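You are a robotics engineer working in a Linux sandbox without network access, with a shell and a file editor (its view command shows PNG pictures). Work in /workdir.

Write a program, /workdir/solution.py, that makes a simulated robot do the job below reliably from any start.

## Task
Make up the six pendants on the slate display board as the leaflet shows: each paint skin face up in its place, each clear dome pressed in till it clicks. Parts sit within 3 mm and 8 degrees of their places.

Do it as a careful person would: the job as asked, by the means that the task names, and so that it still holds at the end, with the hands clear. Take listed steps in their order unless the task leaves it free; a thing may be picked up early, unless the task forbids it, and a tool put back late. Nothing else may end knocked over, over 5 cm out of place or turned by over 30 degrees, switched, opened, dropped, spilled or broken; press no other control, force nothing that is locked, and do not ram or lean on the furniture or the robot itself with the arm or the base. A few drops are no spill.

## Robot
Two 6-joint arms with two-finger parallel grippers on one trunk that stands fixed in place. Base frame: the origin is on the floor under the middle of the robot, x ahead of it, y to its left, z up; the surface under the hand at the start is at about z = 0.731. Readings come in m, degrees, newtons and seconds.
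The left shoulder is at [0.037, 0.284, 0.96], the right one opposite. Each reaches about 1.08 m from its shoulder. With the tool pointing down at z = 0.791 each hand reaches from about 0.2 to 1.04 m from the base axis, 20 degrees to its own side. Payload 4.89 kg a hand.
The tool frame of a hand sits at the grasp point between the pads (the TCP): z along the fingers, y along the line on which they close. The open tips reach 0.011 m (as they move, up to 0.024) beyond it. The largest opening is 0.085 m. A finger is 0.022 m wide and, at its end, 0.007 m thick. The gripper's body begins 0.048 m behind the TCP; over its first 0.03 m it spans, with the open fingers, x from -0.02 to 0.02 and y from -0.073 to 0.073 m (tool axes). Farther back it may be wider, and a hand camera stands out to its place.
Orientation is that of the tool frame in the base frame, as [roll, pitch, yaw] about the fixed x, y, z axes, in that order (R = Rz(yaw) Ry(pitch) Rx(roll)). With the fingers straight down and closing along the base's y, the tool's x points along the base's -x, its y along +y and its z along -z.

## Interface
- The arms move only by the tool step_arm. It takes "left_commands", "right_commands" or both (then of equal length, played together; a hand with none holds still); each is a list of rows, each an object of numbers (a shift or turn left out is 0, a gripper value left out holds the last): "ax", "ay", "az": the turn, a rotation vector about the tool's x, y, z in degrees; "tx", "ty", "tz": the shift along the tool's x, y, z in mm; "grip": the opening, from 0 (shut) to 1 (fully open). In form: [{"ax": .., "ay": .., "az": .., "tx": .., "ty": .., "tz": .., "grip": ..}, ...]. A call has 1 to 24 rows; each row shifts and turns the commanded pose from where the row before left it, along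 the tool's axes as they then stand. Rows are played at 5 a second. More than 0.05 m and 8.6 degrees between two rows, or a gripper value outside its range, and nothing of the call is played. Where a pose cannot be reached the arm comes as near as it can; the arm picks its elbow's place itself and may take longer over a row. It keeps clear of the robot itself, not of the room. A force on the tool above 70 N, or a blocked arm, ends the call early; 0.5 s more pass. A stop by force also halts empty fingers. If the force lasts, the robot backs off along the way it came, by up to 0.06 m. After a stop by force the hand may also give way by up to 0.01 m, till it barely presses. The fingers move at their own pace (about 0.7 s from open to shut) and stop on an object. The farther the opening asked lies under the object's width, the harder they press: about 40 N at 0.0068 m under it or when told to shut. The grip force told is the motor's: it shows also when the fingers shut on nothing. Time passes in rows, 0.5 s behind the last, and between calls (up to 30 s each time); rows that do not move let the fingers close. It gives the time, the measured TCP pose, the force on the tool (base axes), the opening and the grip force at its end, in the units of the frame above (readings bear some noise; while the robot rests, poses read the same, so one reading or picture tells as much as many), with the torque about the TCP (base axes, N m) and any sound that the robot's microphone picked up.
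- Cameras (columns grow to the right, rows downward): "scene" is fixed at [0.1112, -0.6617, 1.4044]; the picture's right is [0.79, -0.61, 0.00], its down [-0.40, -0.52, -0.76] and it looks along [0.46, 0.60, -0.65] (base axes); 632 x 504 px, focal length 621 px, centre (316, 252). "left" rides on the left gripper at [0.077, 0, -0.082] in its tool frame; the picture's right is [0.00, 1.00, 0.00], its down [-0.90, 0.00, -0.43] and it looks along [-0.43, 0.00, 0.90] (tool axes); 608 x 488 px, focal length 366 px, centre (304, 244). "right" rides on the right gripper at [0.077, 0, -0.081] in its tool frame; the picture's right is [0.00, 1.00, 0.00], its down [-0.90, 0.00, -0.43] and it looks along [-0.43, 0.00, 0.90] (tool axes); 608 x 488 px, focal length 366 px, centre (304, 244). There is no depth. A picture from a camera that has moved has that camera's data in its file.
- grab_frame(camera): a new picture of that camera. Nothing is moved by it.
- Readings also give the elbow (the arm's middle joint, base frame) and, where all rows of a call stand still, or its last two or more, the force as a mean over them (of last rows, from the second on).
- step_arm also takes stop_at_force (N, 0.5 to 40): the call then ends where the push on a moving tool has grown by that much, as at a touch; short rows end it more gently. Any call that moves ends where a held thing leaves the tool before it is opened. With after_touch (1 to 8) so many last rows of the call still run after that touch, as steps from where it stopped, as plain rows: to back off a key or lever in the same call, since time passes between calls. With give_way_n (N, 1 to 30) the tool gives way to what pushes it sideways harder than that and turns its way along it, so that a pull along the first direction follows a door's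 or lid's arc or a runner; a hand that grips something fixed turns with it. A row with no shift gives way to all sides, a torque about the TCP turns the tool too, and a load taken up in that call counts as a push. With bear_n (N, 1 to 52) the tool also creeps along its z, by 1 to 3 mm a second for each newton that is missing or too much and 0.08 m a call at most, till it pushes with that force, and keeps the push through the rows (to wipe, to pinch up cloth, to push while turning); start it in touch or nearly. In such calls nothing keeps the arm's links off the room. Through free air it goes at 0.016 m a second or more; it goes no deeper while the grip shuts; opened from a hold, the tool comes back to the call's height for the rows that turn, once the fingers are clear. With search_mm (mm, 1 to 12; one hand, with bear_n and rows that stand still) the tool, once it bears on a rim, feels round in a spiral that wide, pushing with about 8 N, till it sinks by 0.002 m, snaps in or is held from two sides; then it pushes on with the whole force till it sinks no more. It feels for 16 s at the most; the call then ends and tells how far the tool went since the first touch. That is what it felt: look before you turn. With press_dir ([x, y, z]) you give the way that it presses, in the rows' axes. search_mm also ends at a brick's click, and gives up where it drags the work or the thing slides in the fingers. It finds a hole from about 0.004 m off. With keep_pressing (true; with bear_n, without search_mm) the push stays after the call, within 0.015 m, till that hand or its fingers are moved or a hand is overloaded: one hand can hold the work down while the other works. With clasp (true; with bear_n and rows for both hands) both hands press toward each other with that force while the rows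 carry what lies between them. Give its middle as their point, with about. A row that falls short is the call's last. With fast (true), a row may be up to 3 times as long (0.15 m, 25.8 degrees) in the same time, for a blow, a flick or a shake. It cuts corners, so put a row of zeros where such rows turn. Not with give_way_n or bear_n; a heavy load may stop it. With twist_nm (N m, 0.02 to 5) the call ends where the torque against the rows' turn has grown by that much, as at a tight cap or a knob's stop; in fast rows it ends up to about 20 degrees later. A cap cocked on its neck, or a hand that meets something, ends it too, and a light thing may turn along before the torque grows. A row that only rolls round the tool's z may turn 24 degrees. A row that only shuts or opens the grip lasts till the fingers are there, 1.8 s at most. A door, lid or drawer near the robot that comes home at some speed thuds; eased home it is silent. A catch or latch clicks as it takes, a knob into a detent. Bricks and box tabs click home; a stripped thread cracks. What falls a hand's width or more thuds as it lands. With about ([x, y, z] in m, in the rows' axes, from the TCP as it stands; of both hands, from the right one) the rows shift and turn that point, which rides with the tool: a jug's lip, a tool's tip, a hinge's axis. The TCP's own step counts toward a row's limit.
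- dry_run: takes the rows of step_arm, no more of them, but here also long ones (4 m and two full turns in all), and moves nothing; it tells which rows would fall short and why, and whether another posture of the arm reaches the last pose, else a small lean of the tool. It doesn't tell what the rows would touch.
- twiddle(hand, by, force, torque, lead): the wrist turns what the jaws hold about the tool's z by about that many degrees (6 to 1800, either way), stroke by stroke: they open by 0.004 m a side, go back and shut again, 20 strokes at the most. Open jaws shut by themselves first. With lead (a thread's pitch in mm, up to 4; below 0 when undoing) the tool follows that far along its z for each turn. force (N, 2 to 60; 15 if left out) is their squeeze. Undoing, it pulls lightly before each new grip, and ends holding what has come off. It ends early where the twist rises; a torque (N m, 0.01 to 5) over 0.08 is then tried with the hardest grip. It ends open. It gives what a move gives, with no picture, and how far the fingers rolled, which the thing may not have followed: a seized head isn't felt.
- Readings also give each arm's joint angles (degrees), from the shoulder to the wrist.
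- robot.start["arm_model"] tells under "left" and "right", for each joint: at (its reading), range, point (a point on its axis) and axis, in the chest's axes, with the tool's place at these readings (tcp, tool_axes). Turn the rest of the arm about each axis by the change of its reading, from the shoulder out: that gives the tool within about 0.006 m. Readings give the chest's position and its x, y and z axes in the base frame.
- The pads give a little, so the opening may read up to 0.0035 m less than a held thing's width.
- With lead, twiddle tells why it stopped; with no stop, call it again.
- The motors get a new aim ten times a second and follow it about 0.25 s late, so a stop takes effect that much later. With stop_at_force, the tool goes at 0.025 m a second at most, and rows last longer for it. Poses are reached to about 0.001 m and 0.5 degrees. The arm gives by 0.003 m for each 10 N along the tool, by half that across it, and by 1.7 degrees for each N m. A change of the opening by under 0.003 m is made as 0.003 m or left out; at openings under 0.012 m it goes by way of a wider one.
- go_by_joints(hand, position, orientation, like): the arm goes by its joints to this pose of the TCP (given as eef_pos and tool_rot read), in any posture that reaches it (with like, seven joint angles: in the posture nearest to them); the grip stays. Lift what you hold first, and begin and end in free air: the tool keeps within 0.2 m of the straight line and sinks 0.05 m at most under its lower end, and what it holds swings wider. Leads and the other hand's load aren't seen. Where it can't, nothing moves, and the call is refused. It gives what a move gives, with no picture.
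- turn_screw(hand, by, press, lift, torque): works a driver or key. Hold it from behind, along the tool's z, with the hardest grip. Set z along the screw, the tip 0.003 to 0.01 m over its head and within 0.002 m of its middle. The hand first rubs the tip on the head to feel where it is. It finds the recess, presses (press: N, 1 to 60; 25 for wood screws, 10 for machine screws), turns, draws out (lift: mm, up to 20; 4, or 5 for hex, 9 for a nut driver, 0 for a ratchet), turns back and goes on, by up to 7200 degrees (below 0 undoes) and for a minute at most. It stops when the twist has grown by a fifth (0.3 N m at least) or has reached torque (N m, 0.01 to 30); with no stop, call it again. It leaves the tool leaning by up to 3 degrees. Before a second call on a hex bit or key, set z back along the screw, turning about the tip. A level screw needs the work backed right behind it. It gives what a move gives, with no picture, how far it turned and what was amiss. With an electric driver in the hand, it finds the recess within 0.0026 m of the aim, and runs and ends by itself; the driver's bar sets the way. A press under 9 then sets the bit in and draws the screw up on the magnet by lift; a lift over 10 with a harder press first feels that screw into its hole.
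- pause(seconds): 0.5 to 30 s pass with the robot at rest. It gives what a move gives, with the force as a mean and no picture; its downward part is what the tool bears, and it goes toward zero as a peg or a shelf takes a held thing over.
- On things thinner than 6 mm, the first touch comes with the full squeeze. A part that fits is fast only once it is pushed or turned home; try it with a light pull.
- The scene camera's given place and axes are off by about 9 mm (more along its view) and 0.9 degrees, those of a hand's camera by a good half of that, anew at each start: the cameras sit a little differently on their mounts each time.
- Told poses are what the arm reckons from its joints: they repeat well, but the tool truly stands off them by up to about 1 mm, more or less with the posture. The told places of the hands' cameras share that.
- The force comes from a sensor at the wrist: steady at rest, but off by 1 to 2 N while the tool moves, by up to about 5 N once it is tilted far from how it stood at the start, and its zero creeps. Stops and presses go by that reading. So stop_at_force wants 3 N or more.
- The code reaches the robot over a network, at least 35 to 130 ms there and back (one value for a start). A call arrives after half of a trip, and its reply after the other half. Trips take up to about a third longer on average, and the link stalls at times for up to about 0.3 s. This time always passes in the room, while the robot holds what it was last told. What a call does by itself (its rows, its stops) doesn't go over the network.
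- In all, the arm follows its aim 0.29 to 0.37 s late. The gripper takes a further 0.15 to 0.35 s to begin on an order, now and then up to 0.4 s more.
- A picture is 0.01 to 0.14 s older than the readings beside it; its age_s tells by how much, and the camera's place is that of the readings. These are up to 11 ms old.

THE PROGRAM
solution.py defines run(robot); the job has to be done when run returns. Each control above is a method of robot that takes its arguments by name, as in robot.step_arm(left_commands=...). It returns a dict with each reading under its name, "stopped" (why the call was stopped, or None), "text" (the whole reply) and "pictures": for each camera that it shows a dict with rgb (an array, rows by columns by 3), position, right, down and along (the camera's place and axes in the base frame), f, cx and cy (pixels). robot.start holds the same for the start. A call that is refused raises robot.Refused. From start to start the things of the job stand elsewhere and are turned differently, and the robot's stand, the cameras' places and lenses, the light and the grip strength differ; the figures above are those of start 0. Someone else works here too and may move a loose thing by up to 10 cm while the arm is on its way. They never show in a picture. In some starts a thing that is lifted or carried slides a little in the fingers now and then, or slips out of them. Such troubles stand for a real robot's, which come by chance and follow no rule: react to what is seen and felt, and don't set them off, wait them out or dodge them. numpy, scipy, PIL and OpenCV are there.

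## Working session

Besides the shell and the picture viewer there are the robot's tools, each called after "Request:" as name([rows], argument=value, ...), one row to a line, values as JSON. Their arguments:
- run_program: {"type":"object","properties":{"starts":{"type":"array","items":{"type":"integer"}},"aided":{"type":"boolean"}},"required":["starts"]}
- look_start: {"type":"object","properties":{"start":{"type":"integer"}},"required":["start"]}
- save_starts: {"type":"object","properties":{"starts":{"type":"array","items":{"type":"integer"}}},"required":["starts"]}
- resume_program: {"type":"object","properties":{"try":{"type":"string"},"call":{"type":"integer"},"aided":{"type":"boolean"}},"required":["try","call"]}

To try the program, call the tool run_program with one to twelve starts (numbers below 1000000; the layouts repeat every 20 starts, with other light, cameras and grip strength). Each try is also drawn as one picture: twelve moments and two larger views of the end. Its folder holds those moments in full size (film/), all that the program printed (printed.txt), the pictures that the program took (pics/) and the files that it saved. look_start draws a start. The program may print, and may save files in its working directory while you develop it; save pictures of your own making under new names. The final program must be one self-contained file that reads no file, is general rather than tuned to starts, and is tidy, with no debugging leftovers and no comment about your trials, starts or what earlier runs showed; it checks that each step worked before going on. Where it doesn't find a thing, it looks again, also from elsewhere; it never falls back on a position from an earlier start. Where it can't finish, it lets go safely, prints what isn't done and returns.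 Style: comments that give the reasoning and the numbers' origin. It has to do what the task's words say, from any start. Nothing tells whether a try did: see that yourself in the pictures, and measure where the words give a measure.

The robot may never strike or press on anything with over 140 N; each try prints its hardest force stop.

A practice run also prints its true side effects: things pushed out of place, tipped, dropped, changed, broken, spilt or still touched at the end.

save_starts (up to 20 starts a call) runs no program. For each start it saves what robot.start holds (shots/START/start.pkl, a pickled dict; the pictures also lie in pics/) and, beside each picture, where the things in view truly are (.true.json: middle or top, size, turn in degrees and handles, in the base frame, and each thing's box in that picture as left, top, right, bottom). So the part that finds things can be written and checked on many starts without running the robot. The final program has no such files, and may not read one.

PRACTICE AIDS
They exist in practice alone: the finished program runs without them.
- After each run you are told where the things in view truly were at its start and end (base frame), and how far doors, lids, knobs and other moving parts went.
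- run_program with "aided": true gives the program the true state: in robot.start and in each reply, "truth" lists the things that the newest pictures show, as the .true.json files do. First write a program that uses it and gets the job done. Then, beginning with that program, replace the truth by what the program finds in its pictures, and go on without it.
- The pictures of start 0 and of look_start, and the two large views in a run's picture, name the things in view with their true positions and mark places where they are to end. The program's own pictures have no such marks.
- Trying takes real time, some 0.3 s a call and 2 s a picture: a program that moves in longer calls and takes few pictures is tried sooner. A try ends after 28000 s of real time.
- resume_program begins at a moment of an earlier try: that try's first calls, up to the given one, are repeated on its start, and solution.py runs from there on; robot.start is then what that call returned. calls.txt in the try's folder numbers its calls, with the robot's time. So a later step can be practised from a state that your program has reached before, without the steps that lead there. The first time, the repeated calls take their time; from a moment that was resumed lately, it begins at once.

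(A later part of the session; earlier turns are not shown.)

View /workdir/pics/sheet0.png

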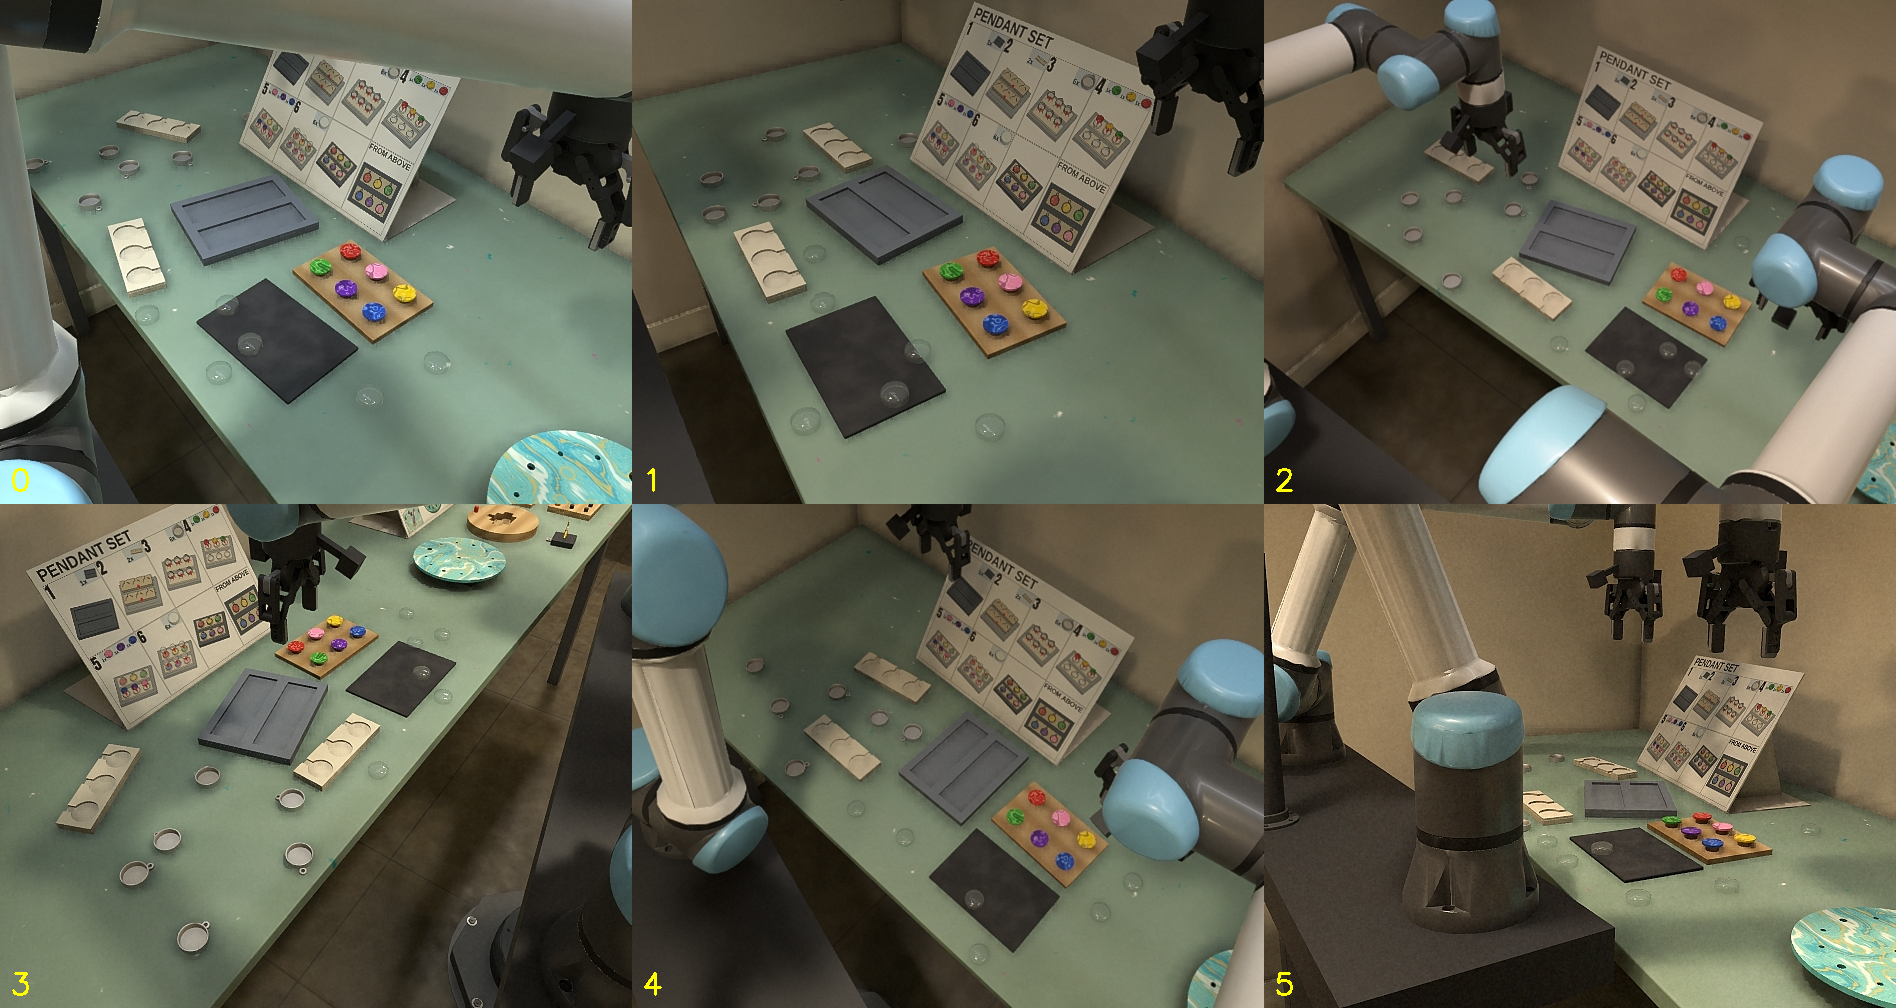

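View /workdir/pics/sheet6.png

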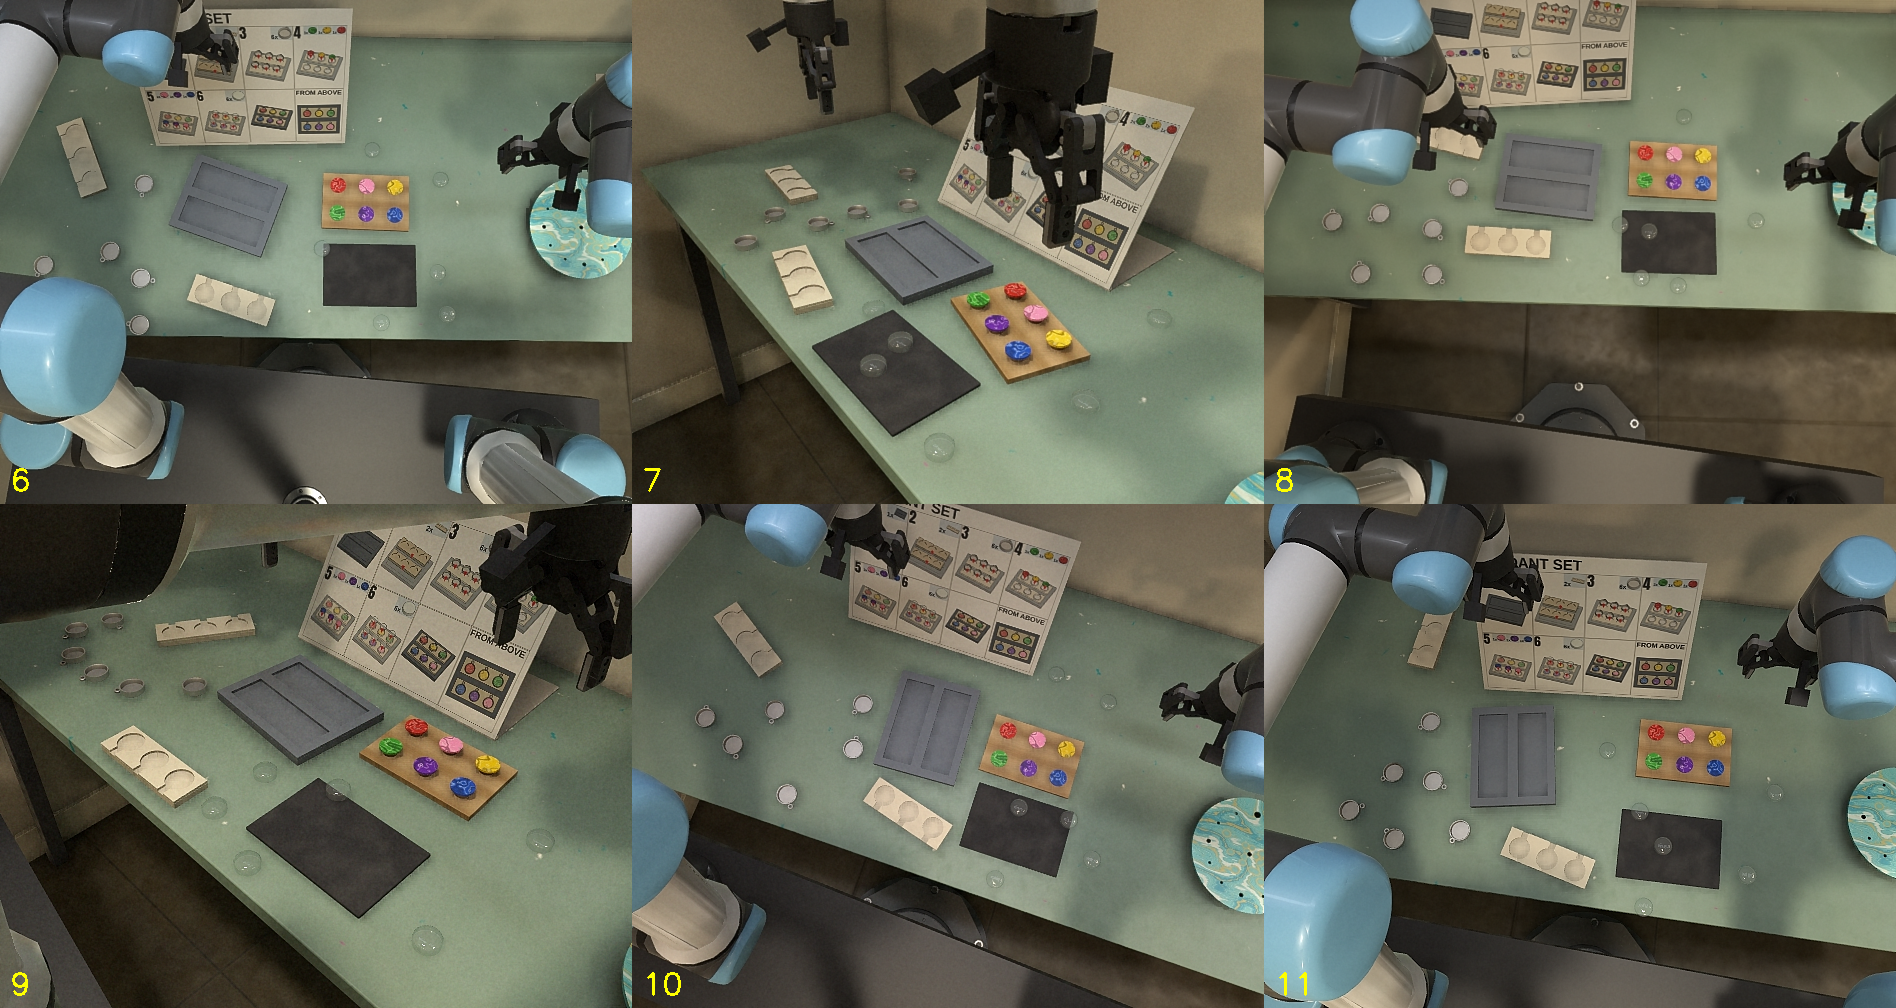

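View /workdir/pics/sheet12.png

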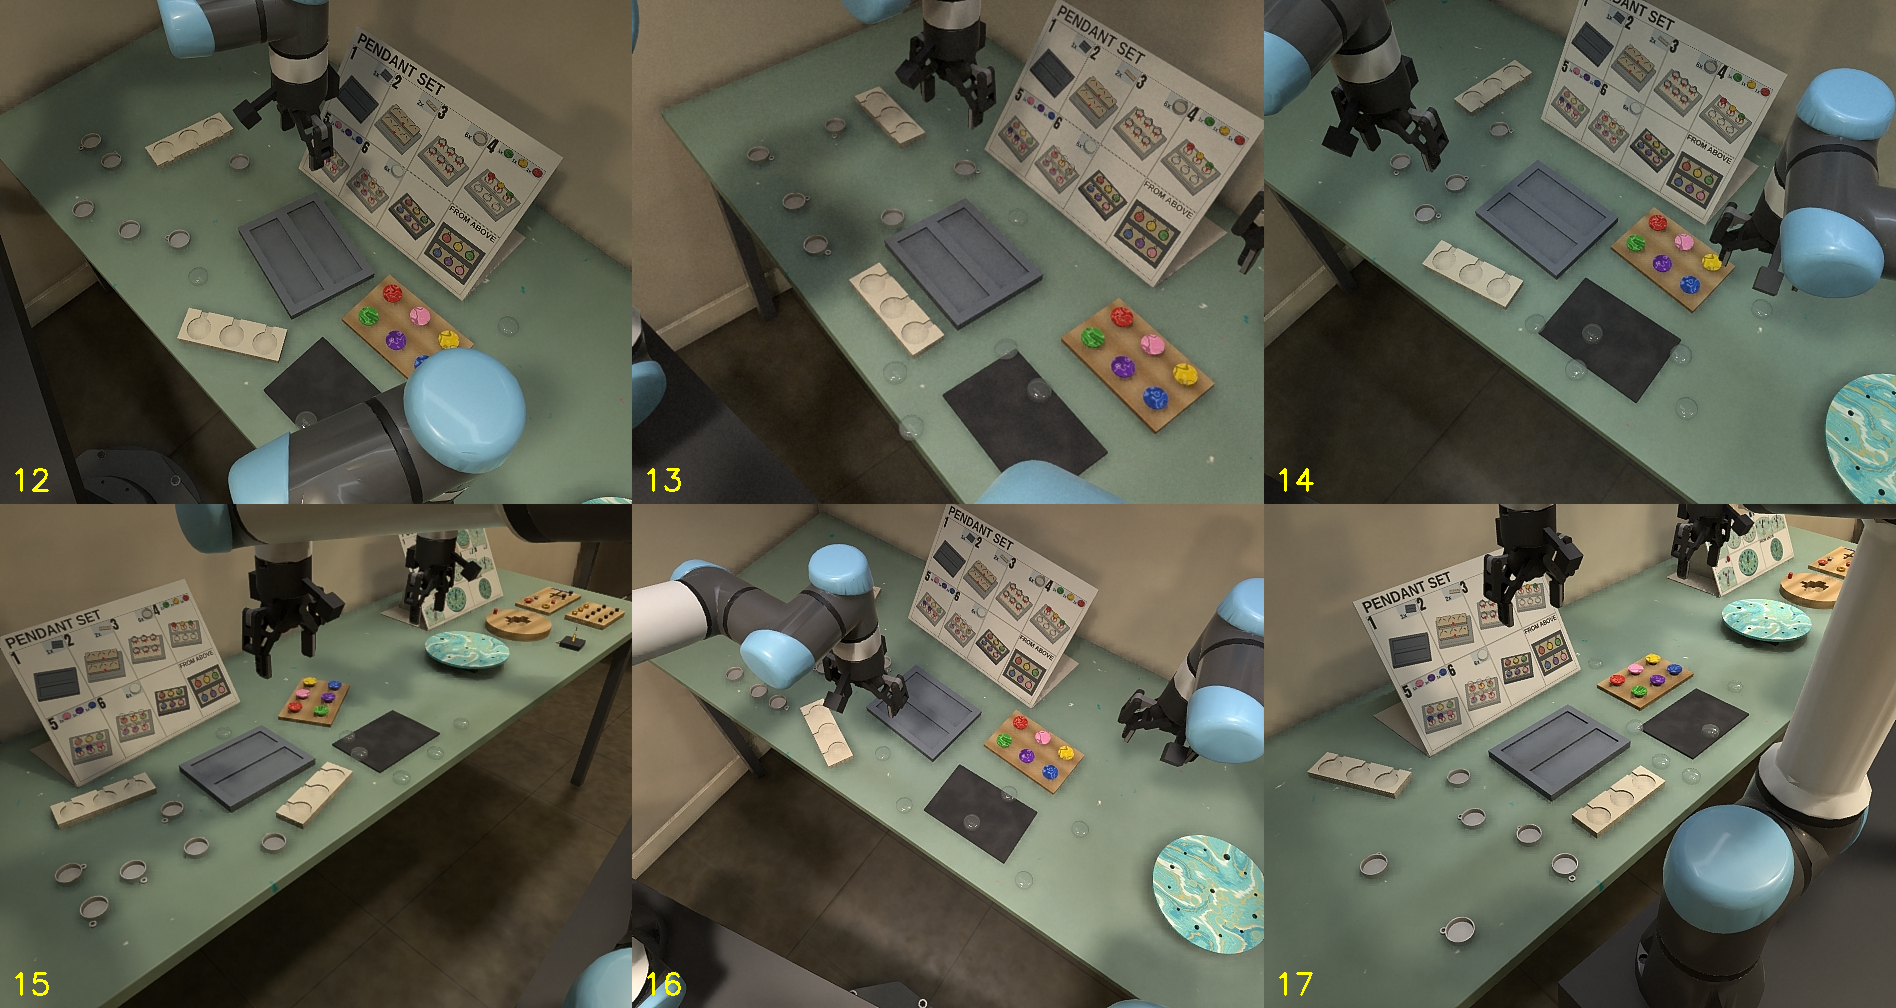

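```bash
cd /workdir; cat > dev/base0.py <<'E'
import numpy as np, pickle, time
from scipy.spatial.transform import Rotation as Rot
def rz(a): return Rot.from_euler('z',a,degrees=True).as_matrix()
def ry(a): return Rot.from_euler('y',a,degrees=True).as_matrix()
DOWN=np.diag([-1.,1,-1])
CAMP=np.array([0.077,0,-0.082]); 
class B:
    def __init__(s,robot):
        s.r=robot; s.st=dict(robot.start); s.shots=[]
    def up(s,rep):
        s.st.update({k:v for k,v in rep.items()}); return rep
    def pose(s,h):
        return np.array(s.st[h+'_eef_pos']),Rot.from_euler('xyz',s.st[h+'_tool_rot'],degrees=True).as_matrix()
    def rows(s,h,p,R,grip=None,step=0.045):
        p0,R0=s.pose(h)
        rv=Rot.from_matrix(R0.T@R).as_rotvec(degrees=True)
        n=int(max(1,np.ceil(np.linalg.norm(p-p0)/step),np.ceil(np.linalg.norm(rv)/8)))
        out=[];Rc=R0
        for i in range(n):
            t=Rc.T@(p-p0)/n*1000
            row=dict(ax=rv[0]/n,ay=rv[1]/n,az=rv[2]/n,tx=t[0],ty=t[1],tz=t[2])
            if grip is not None: row['grip']=grip
            out.append({k:float(v) for k,v in row.items()})
            Rc=Rc@Rot.from_rotvec(rv/n,degrees=True).as_matrix()
        return out
    def step(s,h,rows,**kw):
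        return s.up(s.r.step_arm(**{h+'_commands':rows},**kw))
    def move(s,h,p,R,grip=None,step=0.045,**kw):
        p=np.array(p,float)
        rows=s.rows(h,p,R,grip,step)
        for i in range(0,len(rows),24):
            t=time.time()
            rep=s.step(h,rows[i:i+24],**kw)
            if rep['stopped']: print('STOP',rep['stopped']); break
        p1,R1=s.pose(h)
        print(h,'err',np.round((p1-p)*1000,1),np.round(Rot.from_matrix(R.T@R1).as_rotvec(degrees=True),2),s.st['time'],list(rep['pictures']),round(time.time()-t,2),s.st[h+'_joint angles'],s.st[h+'_ft_force'])
        return rep
    def shot(s,h,name=''):
        t=time.time()
        rep=s.r.grab_frame(camera=h)
        d=dict(rep['pictures'][h]); d['name']=name; d['hand']=h
        if h!='scene': d['tcp']=s.pose(h); d['width']=s.st[h+'_width']; d['q']=s.st[h+'_joint angles']
        d['truth']=rep.get('truth')
        s.shots.append(d); print('shot',len(s.shots)-1,name,round(time.time()-t,2))
        return rep
    def look(s,h,pt,dist,yaw=0,tilt=25.5,name=''):
        R=rz(yaw)@DOWN@ry(tilt)
        along=R@np.array([-0.431,0,0.902])
        s.move(h,np.array(pt)-along*dist-R@CAMP,R)
        return s.shot(h,name)
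    def save(s): pickle.dump(s.shots,open('shots.pkl','wb'))
E
cat dev/base0.py > solution.py; cat >> solution.py <<'E'
def run(robot):
    b=B(robot)
    print(robot.start.get('truth'))
    rep=b.move('left',[0.55,0.16,1.04],DOWN); print(rep['text']); print(list(rep))
    rep=b.look('left',[0.76,0.16,0.85],0.30,0,-25,'leaflet'); print(rep['text']); print(list(rep))
    for y in (0.26,0.06):
        b.look('left',[0.78,y,0.89],0.19,0,-25,'leaflet')
        b.look('left',[0.72,y,0.80],0.19,0,-25,'leaflet')
    b.look('left',[0.547,0.093,0.749],0.24,0,25.5,'board')
    b.look('left',[0.547,0.093,0.749],0.19,80,25.5,'board')
    b.look('left',[0.547,0.093,0.749],0.19,-10,25.5,'board')
    b.look('left',[0.547,0.093,0.749],0.19,-100,25.5,'board')
    b.look('left',[0.352,0.114,0.745],0.16,-14,25.5,'strip')
    b.look('left',[0.352,0.114,0.745],0.15,-14,0,'strip')
    b.look('left',[0.455,0.362,0.743],0.155,0,25.5,'bezel')
    b.look('left',[0.455,0.362,0.743],0.13,0,0,'bezel')
    b.look('left',[0.455,0.362,0.743],0.14,-40,-25,'bezel')
    b.move('left',[0.5,0.45,1.0],DOWN)
    b.look('right',[0.595,-0.166,0.754],0.25,0,25.5,'skin')
    b.look('right',[0.595,-0.166,0.754],0.16,0,25.5,'skin')
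    b.look('right',[0.595,-0.166,0.754],0.16,0,-35,'skin')
    b.look('right',[0.4,-0.12,0.74],0.30,0,25.5,'dome')
    b.look('right',[0.335,-0.175,0.74],0.16,0,25.5,'dome')
    b.look('right',[0.335,-0.175,0.74],0.14,0,0,'dome')
    b.look('right',[0.335,-0.175,0.74],0.15,60,-30,'dome')
    b.move('right',[0.5,-0.35,1.0],DOWN)
    b.shot('scene')
    b.save()
E
```

```text
(no output)
```

Request:
run_program(starts=[0], aided=true)

```text
start 0: the program ran to its end; ended at 48 s after 46 calls; force stops 0; side effects: none; picture: runs/003_start0/film.png
truly, at the start (base frame, m): slate display board middle [0.547, 0.093, 0.74], turned 170.0 degrees; display strip middle [0.352, 0.114, 0.738], turned -104.0 degrees; display strip middle [0.578, 0.477, 0.738], turned -60.0 degrees; pendant bezel middle [0.455, 0.362, 0.737], turned 140.0 degrees; red paint skin disc middle [0.626, -0.104, 0.752], turned -90.0 degrees; pendant bezel middle [0.318, 0.487, 0.737], turned -79.0 degrees; yellow paint skin disc middle [0.627, -0.228, 0.752], turned -90.0 degrees; pendant bezel middle [0.353, 0.299, 0.737], turned -165.0 degrees; green paint skin disc middle [0.564, -0.104, 0.752], turned -90.0 degrees; pendant bezel middle [0.559, 0.329, 0.737], turned -169.0 degrees; blue paint skin disc middle [0.565, -0.228, 0.752], turned -90.0 degrees; pendant bezel middle [0.761, 0.391, 0.737], turned -27.0 degrees; purple paint skin disc middle [0.564, -0.166, 0.752], turned -90.0 degrees; pendant bezel middle [0.455, 0.446, 0.737], turned -44.0 degrees; pink paint skin disc middle [0.626, -0.166, 0.752], turned -90.0 degrees; clear dome middle [0.335, -0.175, 0.739], turned 94.0 degrees
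truly, at the end (base frame, m): slate display board middle [0.547, 0.093, 0.74], turned 170.0 degrees; display strip middle [0.352, 0.114, 0.738], turned -104.0 degrees; display strip middle [0.578, 0.477, 0.738], turned -60.0 degrees; pendant bezel middle [0.455, 0.362, 0.737], turned 140.0 degrees; red paint skin disc middle [0.626, -0.104, 0.752], turned -90.0 degrees; pendant bezel middle [0.318, 0.487, 0.737], turned -79.0 degrees; yellow paint skin disc middle [0.627, -0.228, 0.752], turned -90.0 degrees; pendant bezel middle [0.353, 0.299, 0.737], turned -165.0 degrees; green paint skin disc middle [0.564, -0.104, 0.752], turned -90.0 degrees; pendant bezel middle [0.559, 0.329, 0.737], turned -169.0 degrees; blue paint skin disc middle [0.565, -0.228, 0.752], turned -90.0 degrees; pendant bezel middle [0.761, 0.391, 0.737], turned -27.0 degrees; purple paint skin disc middle [0.564, -0.166, 0.752], turned -90.0 degrees; pendant bezel middle [0.455, 0.446, 0.737], turned -44.0 degrees; pink paint skin disc middle [0.626, -0.166, 0.752], turned -90.0 degrees; clear dome middle [0.335, -0.175, 0.739], turned 94.0 degrees
.2, 155.2, 98.9, 20.6] [0.0, -0.3, 0.6]
shot 4 leaflet 0.45
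left err [-0.4  0.6  1.2] [-0.16  0.1  -0.09] 11.1 [] 1.09 [16.7, 35.4, 0.0, 79.3, 89.9, 83.0, 15.2] [0.6, 0.4, 0.7]
shot 5 board 0.52
left err [ 0.2 -0.6 -0.5] [-0.27  0.1  -0.27] 13.8 [] 1.47 [6.3, 23.9, 0.0, 114.9, 136.8, 64.4, 86.0] [0.5, 0.6, 0.4]
shot 6 board 0.97
left err [ 0.3  1.  -0.5] [-0.34 -0.5   0.09] 16.9 [] 1.79 [18.6, 39.5, 0.0, 80.4, 95.1, 86.7, 7.8] [0.1, 0.3, 0.3]
shot 7 board 0.54
left err [-0.1 -0.8  0.3] [ 0.54 -0.   -0.09] 20.1 [] 1.56 [33.2, 34.0, 0.0, 94.3, 117.1, 113.1, -64.3] [-0.1, -1.3, 0.4]
shot 8 board 0.39
left err [ 1.   0.7 -1. ] [-0.23 -0.3   0.27] 23.1 [] 1.5 [24.3, 24.1, 0.0, 113.6, 112.8, 85.8, 9.1] [0.7, 0.2, 0.3]
shot 9 strip 0.52
left err [-0.4 -0.7  0.5] [ 0.2  0.1 -0. ] 24.6 [] 0.82 [27.4, 14.0, 0.0, 133.7, 147.6, 89.8, 13.4] [1.0, -0.5, 0.1]
shot 10 strip 0.38
left err [-0.7  0.8  0.9] [-0.1  0.   0. ] 26.8 [] 1.2 [-8.3, 23.8, 0.0, 115.2, 113.8, 93.7, -7.5] [0.7, 0.3, 0.2]
shot 11 bezel 0.4
left err [ 0.3 -0.5  0.4] [-0.3 -0.1 -0. ] 28.3 [] 0.81 [-10.5, 16.1, 0.0, 136.5, 152.7, 90.2, -10.5] [0.0, -0.1, 0.2]
shot 12 bezel 0.57
left err [ 0.4  0.7 -0.3] [ 0.1 -0.2  0. ] 30.4 [] 1.15 [-27.3, 13.5, 0.0, 153.8, 177.5, 66.8, -65.2] [0.2, 0.0, -0.3]
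shot 13 bezel 0.43
left err [-0.7 -0.1 -0.4] [ 0.2 -0.1  0. ] 32.3 [] 0.96 [-21.7, -6.4, 0.0, 117.4, 111.1, 89.8, -21.7] [0.4, -0.9, 0.0]
right err [-0.6  0.2 -0.3] [ 0.04  0.1  -0.09] 34.4 [] 1.06 [10.0, 36.4, 0.0, 75.3, 86.4, 85.7, 9.0] [-2.1, -0.9, 2.1]
shot 14 skin 0.48
right err [0.4 0.2 0.4] [-0.16  0.1  -0.09] 35.5 [] 0.64 [9.9, 42.0, 0.0, 79.9, 96.7, 85.6, 8.8] [-2.7, -1.2, 2.7]
shot 15 skin 0.38
right err [-0.4 -0.3 -0.3] [ 0.02 -0.2   0.16] 37.9 [] 1.25 [17.2, 31.2, 0.0, 130.7, 195.8, 99.9, 14.4] [2.3, -1.7, -0.4]
shot 16 skin 0.42
right err [-0.3  0.8 -0.5] [ 0.29 -0.2  -0.18] 40.2 [] 1.15 [18.6, 14.8, 0.0, 102.3, 92.9, 82.4, 16.8] [-1.6, -1.2, 1.2]
shot 17 dome 0.51
right err [-0.4  0.5  0.2] [-0.03  0.4   0.27] 41.7 [] 0.86 [14.5, 18.2, 0.0, 124.2, 117.2, 83.7, 13.3] [-1.4, -0.8, 2.5]
shot 18 dome 0.41
right err [0.5 0.1 0.4] [ 0.  -0.2  0.3] 43.3 [] 0.84 [19.5, 11.0, 0.0, 142.4, 153.6, 90.1, 19.8] [0.2, -1.1, 0.6]
shot 19 dome 0.38
right err [ 7.8  4.3 -2.2] [ 5.32  9.13 19.71] 45.4 [] 1.15 [9.2, 11.6, 0.0, 159.2, 186.6, 77.0, -28.2] [1.0, -1.4, -0.7]
shot 20 dome 0.47
right err [ 0.1  0.  -0.4] [-0.  -0.   0.1] 47.6 [] 1.14 [-8.5, -5.5, 0.0, 116.6, 111.1, 90.0, -8.4] [-0.3, -0.9, -0.2]
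shot 21  0.51
```

```bash
cd /workdir; ls runs/003_start0 runs/003_start0/pics; head -c 9000 runs/003_start0/printed.txt | tail -c 5500; cat runs/003_start0/calls.txt | head -5
cat > dev/mont.py <<'E'
import sys,pickle,numpy as np,cv2
def mont(ims,cols,out,sc=1):
    ims=[cv2.resize(i,None,fx=sc,fy=sc,interpolation=cv2.INTER_CUBIC if sc>1 else cv2.INTER_AREA) for i in ims]
    ims=[i if i.ndim==3 else np.dstack([i]*3) for i in ims]
    H=max(i.shape[0] for i in ims);W=max(i.shape[1] for i in ims)
    ims=[np.pad(i,((0,H-i.shape[0]),(0,W-i.shape[1]),(0,0))) for i in ims]
    while len(ims)%cols: ims.append(np.zeros_like(ims[0]))
    cv2.imwrite(out,np.clip(np.vstack([np.hstack(ims[i:i+cols]) for i in range(0,len(ims),cols)]),0,255).astype(np.uint8)[...,::-1])
if __name__=='__main__':
    S=pickle.load(open(sys.argv[1]+'/shots.pkl','rb'))
    mont([S[int(i)]['rgb'][::-1,::-1] for i in sys.argv[5:]],int(sys.argv[3]),'pics/'+sys.argv[2]+'.png',float(sys.argv[4]))
E
python3 dev/mont.py runs/003_start0 leaf 2 1.6 1 3 2 4;python3 dev/mont.py runs/003_start0 leaf0 1 2 0; python3 dev/mont.py runs/003_start0 board 2 1.5 5 6 9 10;python3 dev/mont.py runs/003_start0 parts 3 1 11 12 13 14 15 16 17 18 19
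```

```text
runs/003_start0:
calls.txt
film
film.png
pics
printed.txt
shots.pkl
solution.py

runs/003_start0/pics:
000_left.json
000_left.png
000_right.json
000_right.png
000_scene.json
000_scene.png
003_left.json
003_left.png
005_left.json
005_left.png
008_left.json
008_left.png
010_left.json
010_left.png
012_left.json
012_left.png
015_left.json
015_left.png
017_left.json
017_left.png
020_left.json
020_left.png
022_left.json
022_left.png
025_left.json
025_left.png
027_left.json
027_left.png
029_left.json
029_left.png
032_left.json
032_left.png
034_left.json
034_left.png
038_right.json
038_right.png
040_right.json
040_right.png
042_right.json
042_right.png
045_right.json
045_right.png
047_right.json
047_right.png
049_right.json
049_right.png
052_right.json
052_right.png
054_scene.json
054_scene.png
754]}, {'name': 'pendant bezel', 'centre': [0.559, 0.329, 0.737], 'size': [0.04, 0.05, 0.012], 'yaw': -169.0, 'tilt': 0, 'foot_top_z': [0.731, 0.743]}, {'name': 'blue paint skin disc', 'centre': [0.565, -0.228, 0.752], 'size': [0.034, 0.034, 0.004], 'yaw': -90.0, 'tilt': 0, 'foot_top_z': [0.75, 0.754]}, {'name': 'pendant bezel', 'centre': [0.761, 0.391, 0.737], 'size': [0.04, 0.05, 0.012], 'yaw': -27.0, 'tilt': 0, 'foot_top_z': [0.731, 0.743]}, {'name': 'purple paint skin disc', 'centre': [0.564, -0.166, 0.752], 'size': [0.034, 0.034, 0.004], 'yaw': -90.0, 'tilt': 0, 'foot_top_z': [0.75, 0.754]}, {'name': 'pendant bezel', 'centre': [0.455, 0.446, 0.737], 'size': [0.04, 0.05, 0.012], 'yaw': -44.0, 'tilt': 0, 'foot_top_z': [0.731, 0.743]}, {'name': 'pink paint skin disc', 'centre': [0.626, -0.166, 0.752], 'size': [0.034, 0.034, 0.004], 'yaw': -90.0, 'tilt': 0, 'foot_top_z': [0.75, 0.754]}, {'name': 'clear dome', 'centre': [0.335, -0.175, 0.739], 'size': [0.035, 0.035, 0.015], 'yaw':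 94.0, 'tilt': 0, 'foot_top_z': [0.731, 0.746]}]
left err [-0.7  0.1 -0.4] [ 0.  -0.1  0. ] 1.3 [] 0.8 [14.0, 7.8, 0.0, 96.9, 104.8, 90.1, 14.0] [0.2, -0.1, 0.1]
time: 1.3
left_eef_pos: [0.5493, 0.1601, 1.0396]
left_tool_rot: [-180.0, 0.1, 180.0]
left_ft_force: [0.2, -0.1, 0.1]
left_torque: [-0.01, 0.07, 0.01]
left_width: 0.0853
left_grasp_force: 0.1
left_joint angles: [14.0, 7.8, 0.0, 96.9, 104.8, 90.1, 14.0]
left_elbow: [0.115, 0.3991, 1.3809]
right_eef_pos: [0.6113, -0.4291, 1.0257]
right_tool_rot: [-180.0, 0.1, 179.9]
right_ft_force: [-0.3, -0.5, 0.0]
right_torque: [0.08, -0.03, 0.0]
right_width: 0.0853
right_grasp_force: 0.1
right_joint angles: [-15.0, 8.0, 0.0, 98.8, 106.8, 90.0, -14.9]
right_elbow: [0.119, -0.4287, 1.381]
left joints allow a turn about the tool's z of: [190.0, -160.0]
chest position: [-0.0001, -0.0001, 0.9599]
chest axes: [[1.0, 0.0001, 0.0], [-0.0001, 1.0, 0.0], [0.0, 0.0, 1.0]]
['stopped', 'text', 'time', 'left_eef_pos', 'left_tool_rot', 'left_ft_force', 'left_torque', 'left_width', 'left_grasp_force', 'left_joint angles', 'left_elbow', 'right_eef_pos', 'right_tool_rot', 'right_ft_force', 'right_torque', 'right_width', 'right_grasp_force', 'right_joint angles', 'right_elbow', "left joints allow a turn about the tool's z of", 'chest position', 'chest axes', 'truth', 'pictures']
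left err [ 0.4 -0.1  0.3] [ 0.06  0.3  -0.09] 2.8 [] 0.88 [14.4, 12.5, 0.0, 107.7, 144.1, 95.9, 13.2] [-0.7, -0.9, 0.7]
shot 0 leaflet 0.42
taken
['stopped', 'text', 'taken', 'truth', 'pictures']
left err [0.8 0.1 0.6] [ 0.1 -0.1  0. ] 4.3 [] 0.91 [2.5, 22.0, 0.0, 100.0, 147.1, 91.0, 2.2] [-0.5, -1.2, 0.1]
shot 1 leaflet 0.41
left err [-0.5 -0.2  0.1] [ 0.  -0.3  0. ] 5.6 [] 0.74 [2.9, 23.8, 0.0, 114.8, 163.9, 91.2, 2.6] [-0.3, -0.6, 0.2]
shot 2 leaflet 0.44
left err [ 0.8 -0.6 -0.8] [-0.36  0.2   0.09] 7.6 [] 1.08 [20.7, 31.8, 0.0, 84.3, 139.4, 98.8, 18.8] [-0.3, -1.0, -0.2]
shot 3 leaflet 0.42
left err [-0.5  0.1 -0.2] [ 0.46 -0.1  -0.09] 8.9 [] 0.74 [22.5, 32.5, 0.0, 99.2, 155.2, 98.9, 20.6] [0.0, -0.3, 0.6]
shot 4 leaflet 0.45
left err [-0.4  0.6  1.2] [-0.16  0.1  -0.09] 11.1 [] 1.09 [16.7, 35.4, 0.0, 79.3, 89.9, 83.0, 15.2] [0.6, 0.4, 0.7]
shot 5 board 0.52
left err [ 0.2 -0.6 -0.5] [-0.27  0.1  -0.27] 13.8 [] 1.47 [6.3, 23.9, 0.0, 114.9, 136.8, 64.4, 86.0] [0.5, 0.6, 0.4]
shot 6 board 0.97
left err [ 0.3  1.  -0.5] [-0.34 -0.5   0.09] 16.9 [] 1.79 [18.6, 39.5, 0.0, 80.4, 95.1, 86.7, 7.8] [0.1, 0.3, 0.3]
shot 7 board 0.54
left err [-0.1 -0.8  0.3] [ 0.54 -0.   -0.09] 20.1 [] 1.56 [33.2, 34.0, 0.0, 94.3, 117.1, 113.1, -64.3] [-0.1, -1.3, 0.4]
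shot 8 board 0.39
left err [ 1.   0.7 -1. ] [-0.23 -0.3   0.27] 23.1 [] 1.5 [24.3, 24.1, 0.0, 113.6, 112.8, 85.8, 9.1] [0.7, 0.2, 0.3]
shot 9 strip 0.52
left err [-0.4 -0.7  0.5] [ 0.2  0.1 -0. ] 24.6 [] 0.82 [27.4, 14.0, 0.0, 133.7, 147.6, 89.8, 13.4] [1.0, -0.5, 0.1]
shot 10 strip 0.38
left err [-0.7  0.8  0.9] [-0.1  0.   0. ] 26.8 [] 1.2 [-8.3, 23.8, 0.0, 115.2, 113.8, 93.7, -7.5] [0.7, 0.3, 0.2]
shot 11 bezel 0.4
left err [ 0.3 -0.5  0.4] [-0.3 -0.1 -0. ] 28.3 [] 0.81 [-10.5, 16.1, 0.0, 136.5, 152.7, 90.2, -10.5] [0.0, -0.1, 0.2]
shot 12 bezel 0.57
left err [ 0.4  0.7 -0.3] [ 0.1 -0.2  0. ] 30.4 [] 1.15 [-27.3, 13.5, 0.0, 153.8, 177.5, 66.8, -65.2] [0.2, 0.0, -0.3]
shot 13 bezel 0.43
left err [-0.7 -0.1 -0.4] [ 0.2 -0.1  0. ] 32.3 [] 0.96 [-21.7, -6.4, 0.0, 117.4, 111.1, 89.8, -21.7] [0.4, -0.9, 0.0]
right err [-0.6  0.2 -0.3] [ 0.04  0.1  -0.09] 34.4 [] 1.06 [10.0, 36.4, 0.0, 75.3, 86.4, 85.7, 9.0] [-2.1, -0.9, 2.1]
shot 14 skin 0.48
right err [0.4 0.2 0.4] [-0.16  0.1  -0.09] 35.5 [] 0.64 [9.9, 42.0, 0.0, 79.9, 96.7, 85.6, 8.8] [-2.7, -1.2, 2.7]
shot 15 skin 0.38
right err [-0.4 -0.3 -0.3] [ 0.02 -0.2   0.16] 37.9 [] 1.25 [17.2, 31.2, 0.0, 130.7, 195.8, 99.9, 14.4] [2.3, -1.7, -0.4]
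shot 16 skin 0.42
right err [-0.3  0.8 -0.5] [ 0.29 -0.2  -0.18] 40.2 [] 1.15 [18.6, 14.8, 0.0, 102.3, 92.9, 82.4, 16.8] [-1.6, -1.2, 1.2]
shot 17 dome 0.51
right err [-0.4  0.5  0.2] [-0.03  0.4   0.27] 41.7 [] 0.86 [14.5, 18.2, 0.0, 124.2, 117.2, 83.7, 13.3] [-1.4, -0.8, 2.5]
shot 18 dome 0.41
right err [0.5 0.1 0.4] [ 0.  -0.2  0.3] 43.3 [] 0.84 [19.5, 11.0, 0.0, 142.4, 153.6, 90.1, 19.8] [0.2, -1.1, 0.6]
shot 19 dome 0.38
right err [ 7.8  4.3 -2.2] [ 5.32  9.13 19.71] 45.4 [] 1.15 [9.2, 11.6, 0.0, 159.2, 186.6, 77.0, -28.2] [1.0, -1.4, -0.7]
shot 20 dome 0.47
right err [ 0.1  0.  -0.4] [-0.  -0.   0.1] 47.6 [] 1.14 [-8.5, -5.5, 0.0, 116.6, 111.1, 90.0, -8.4] [-0.3, -0.9, -0.2]
shot 21  0.51
1 1.3 s step_arm
2 2.8 s step_arm
3 2.8 s grab_frame
4 4.3 s step_arm
5 4.3 s grab_frame
```

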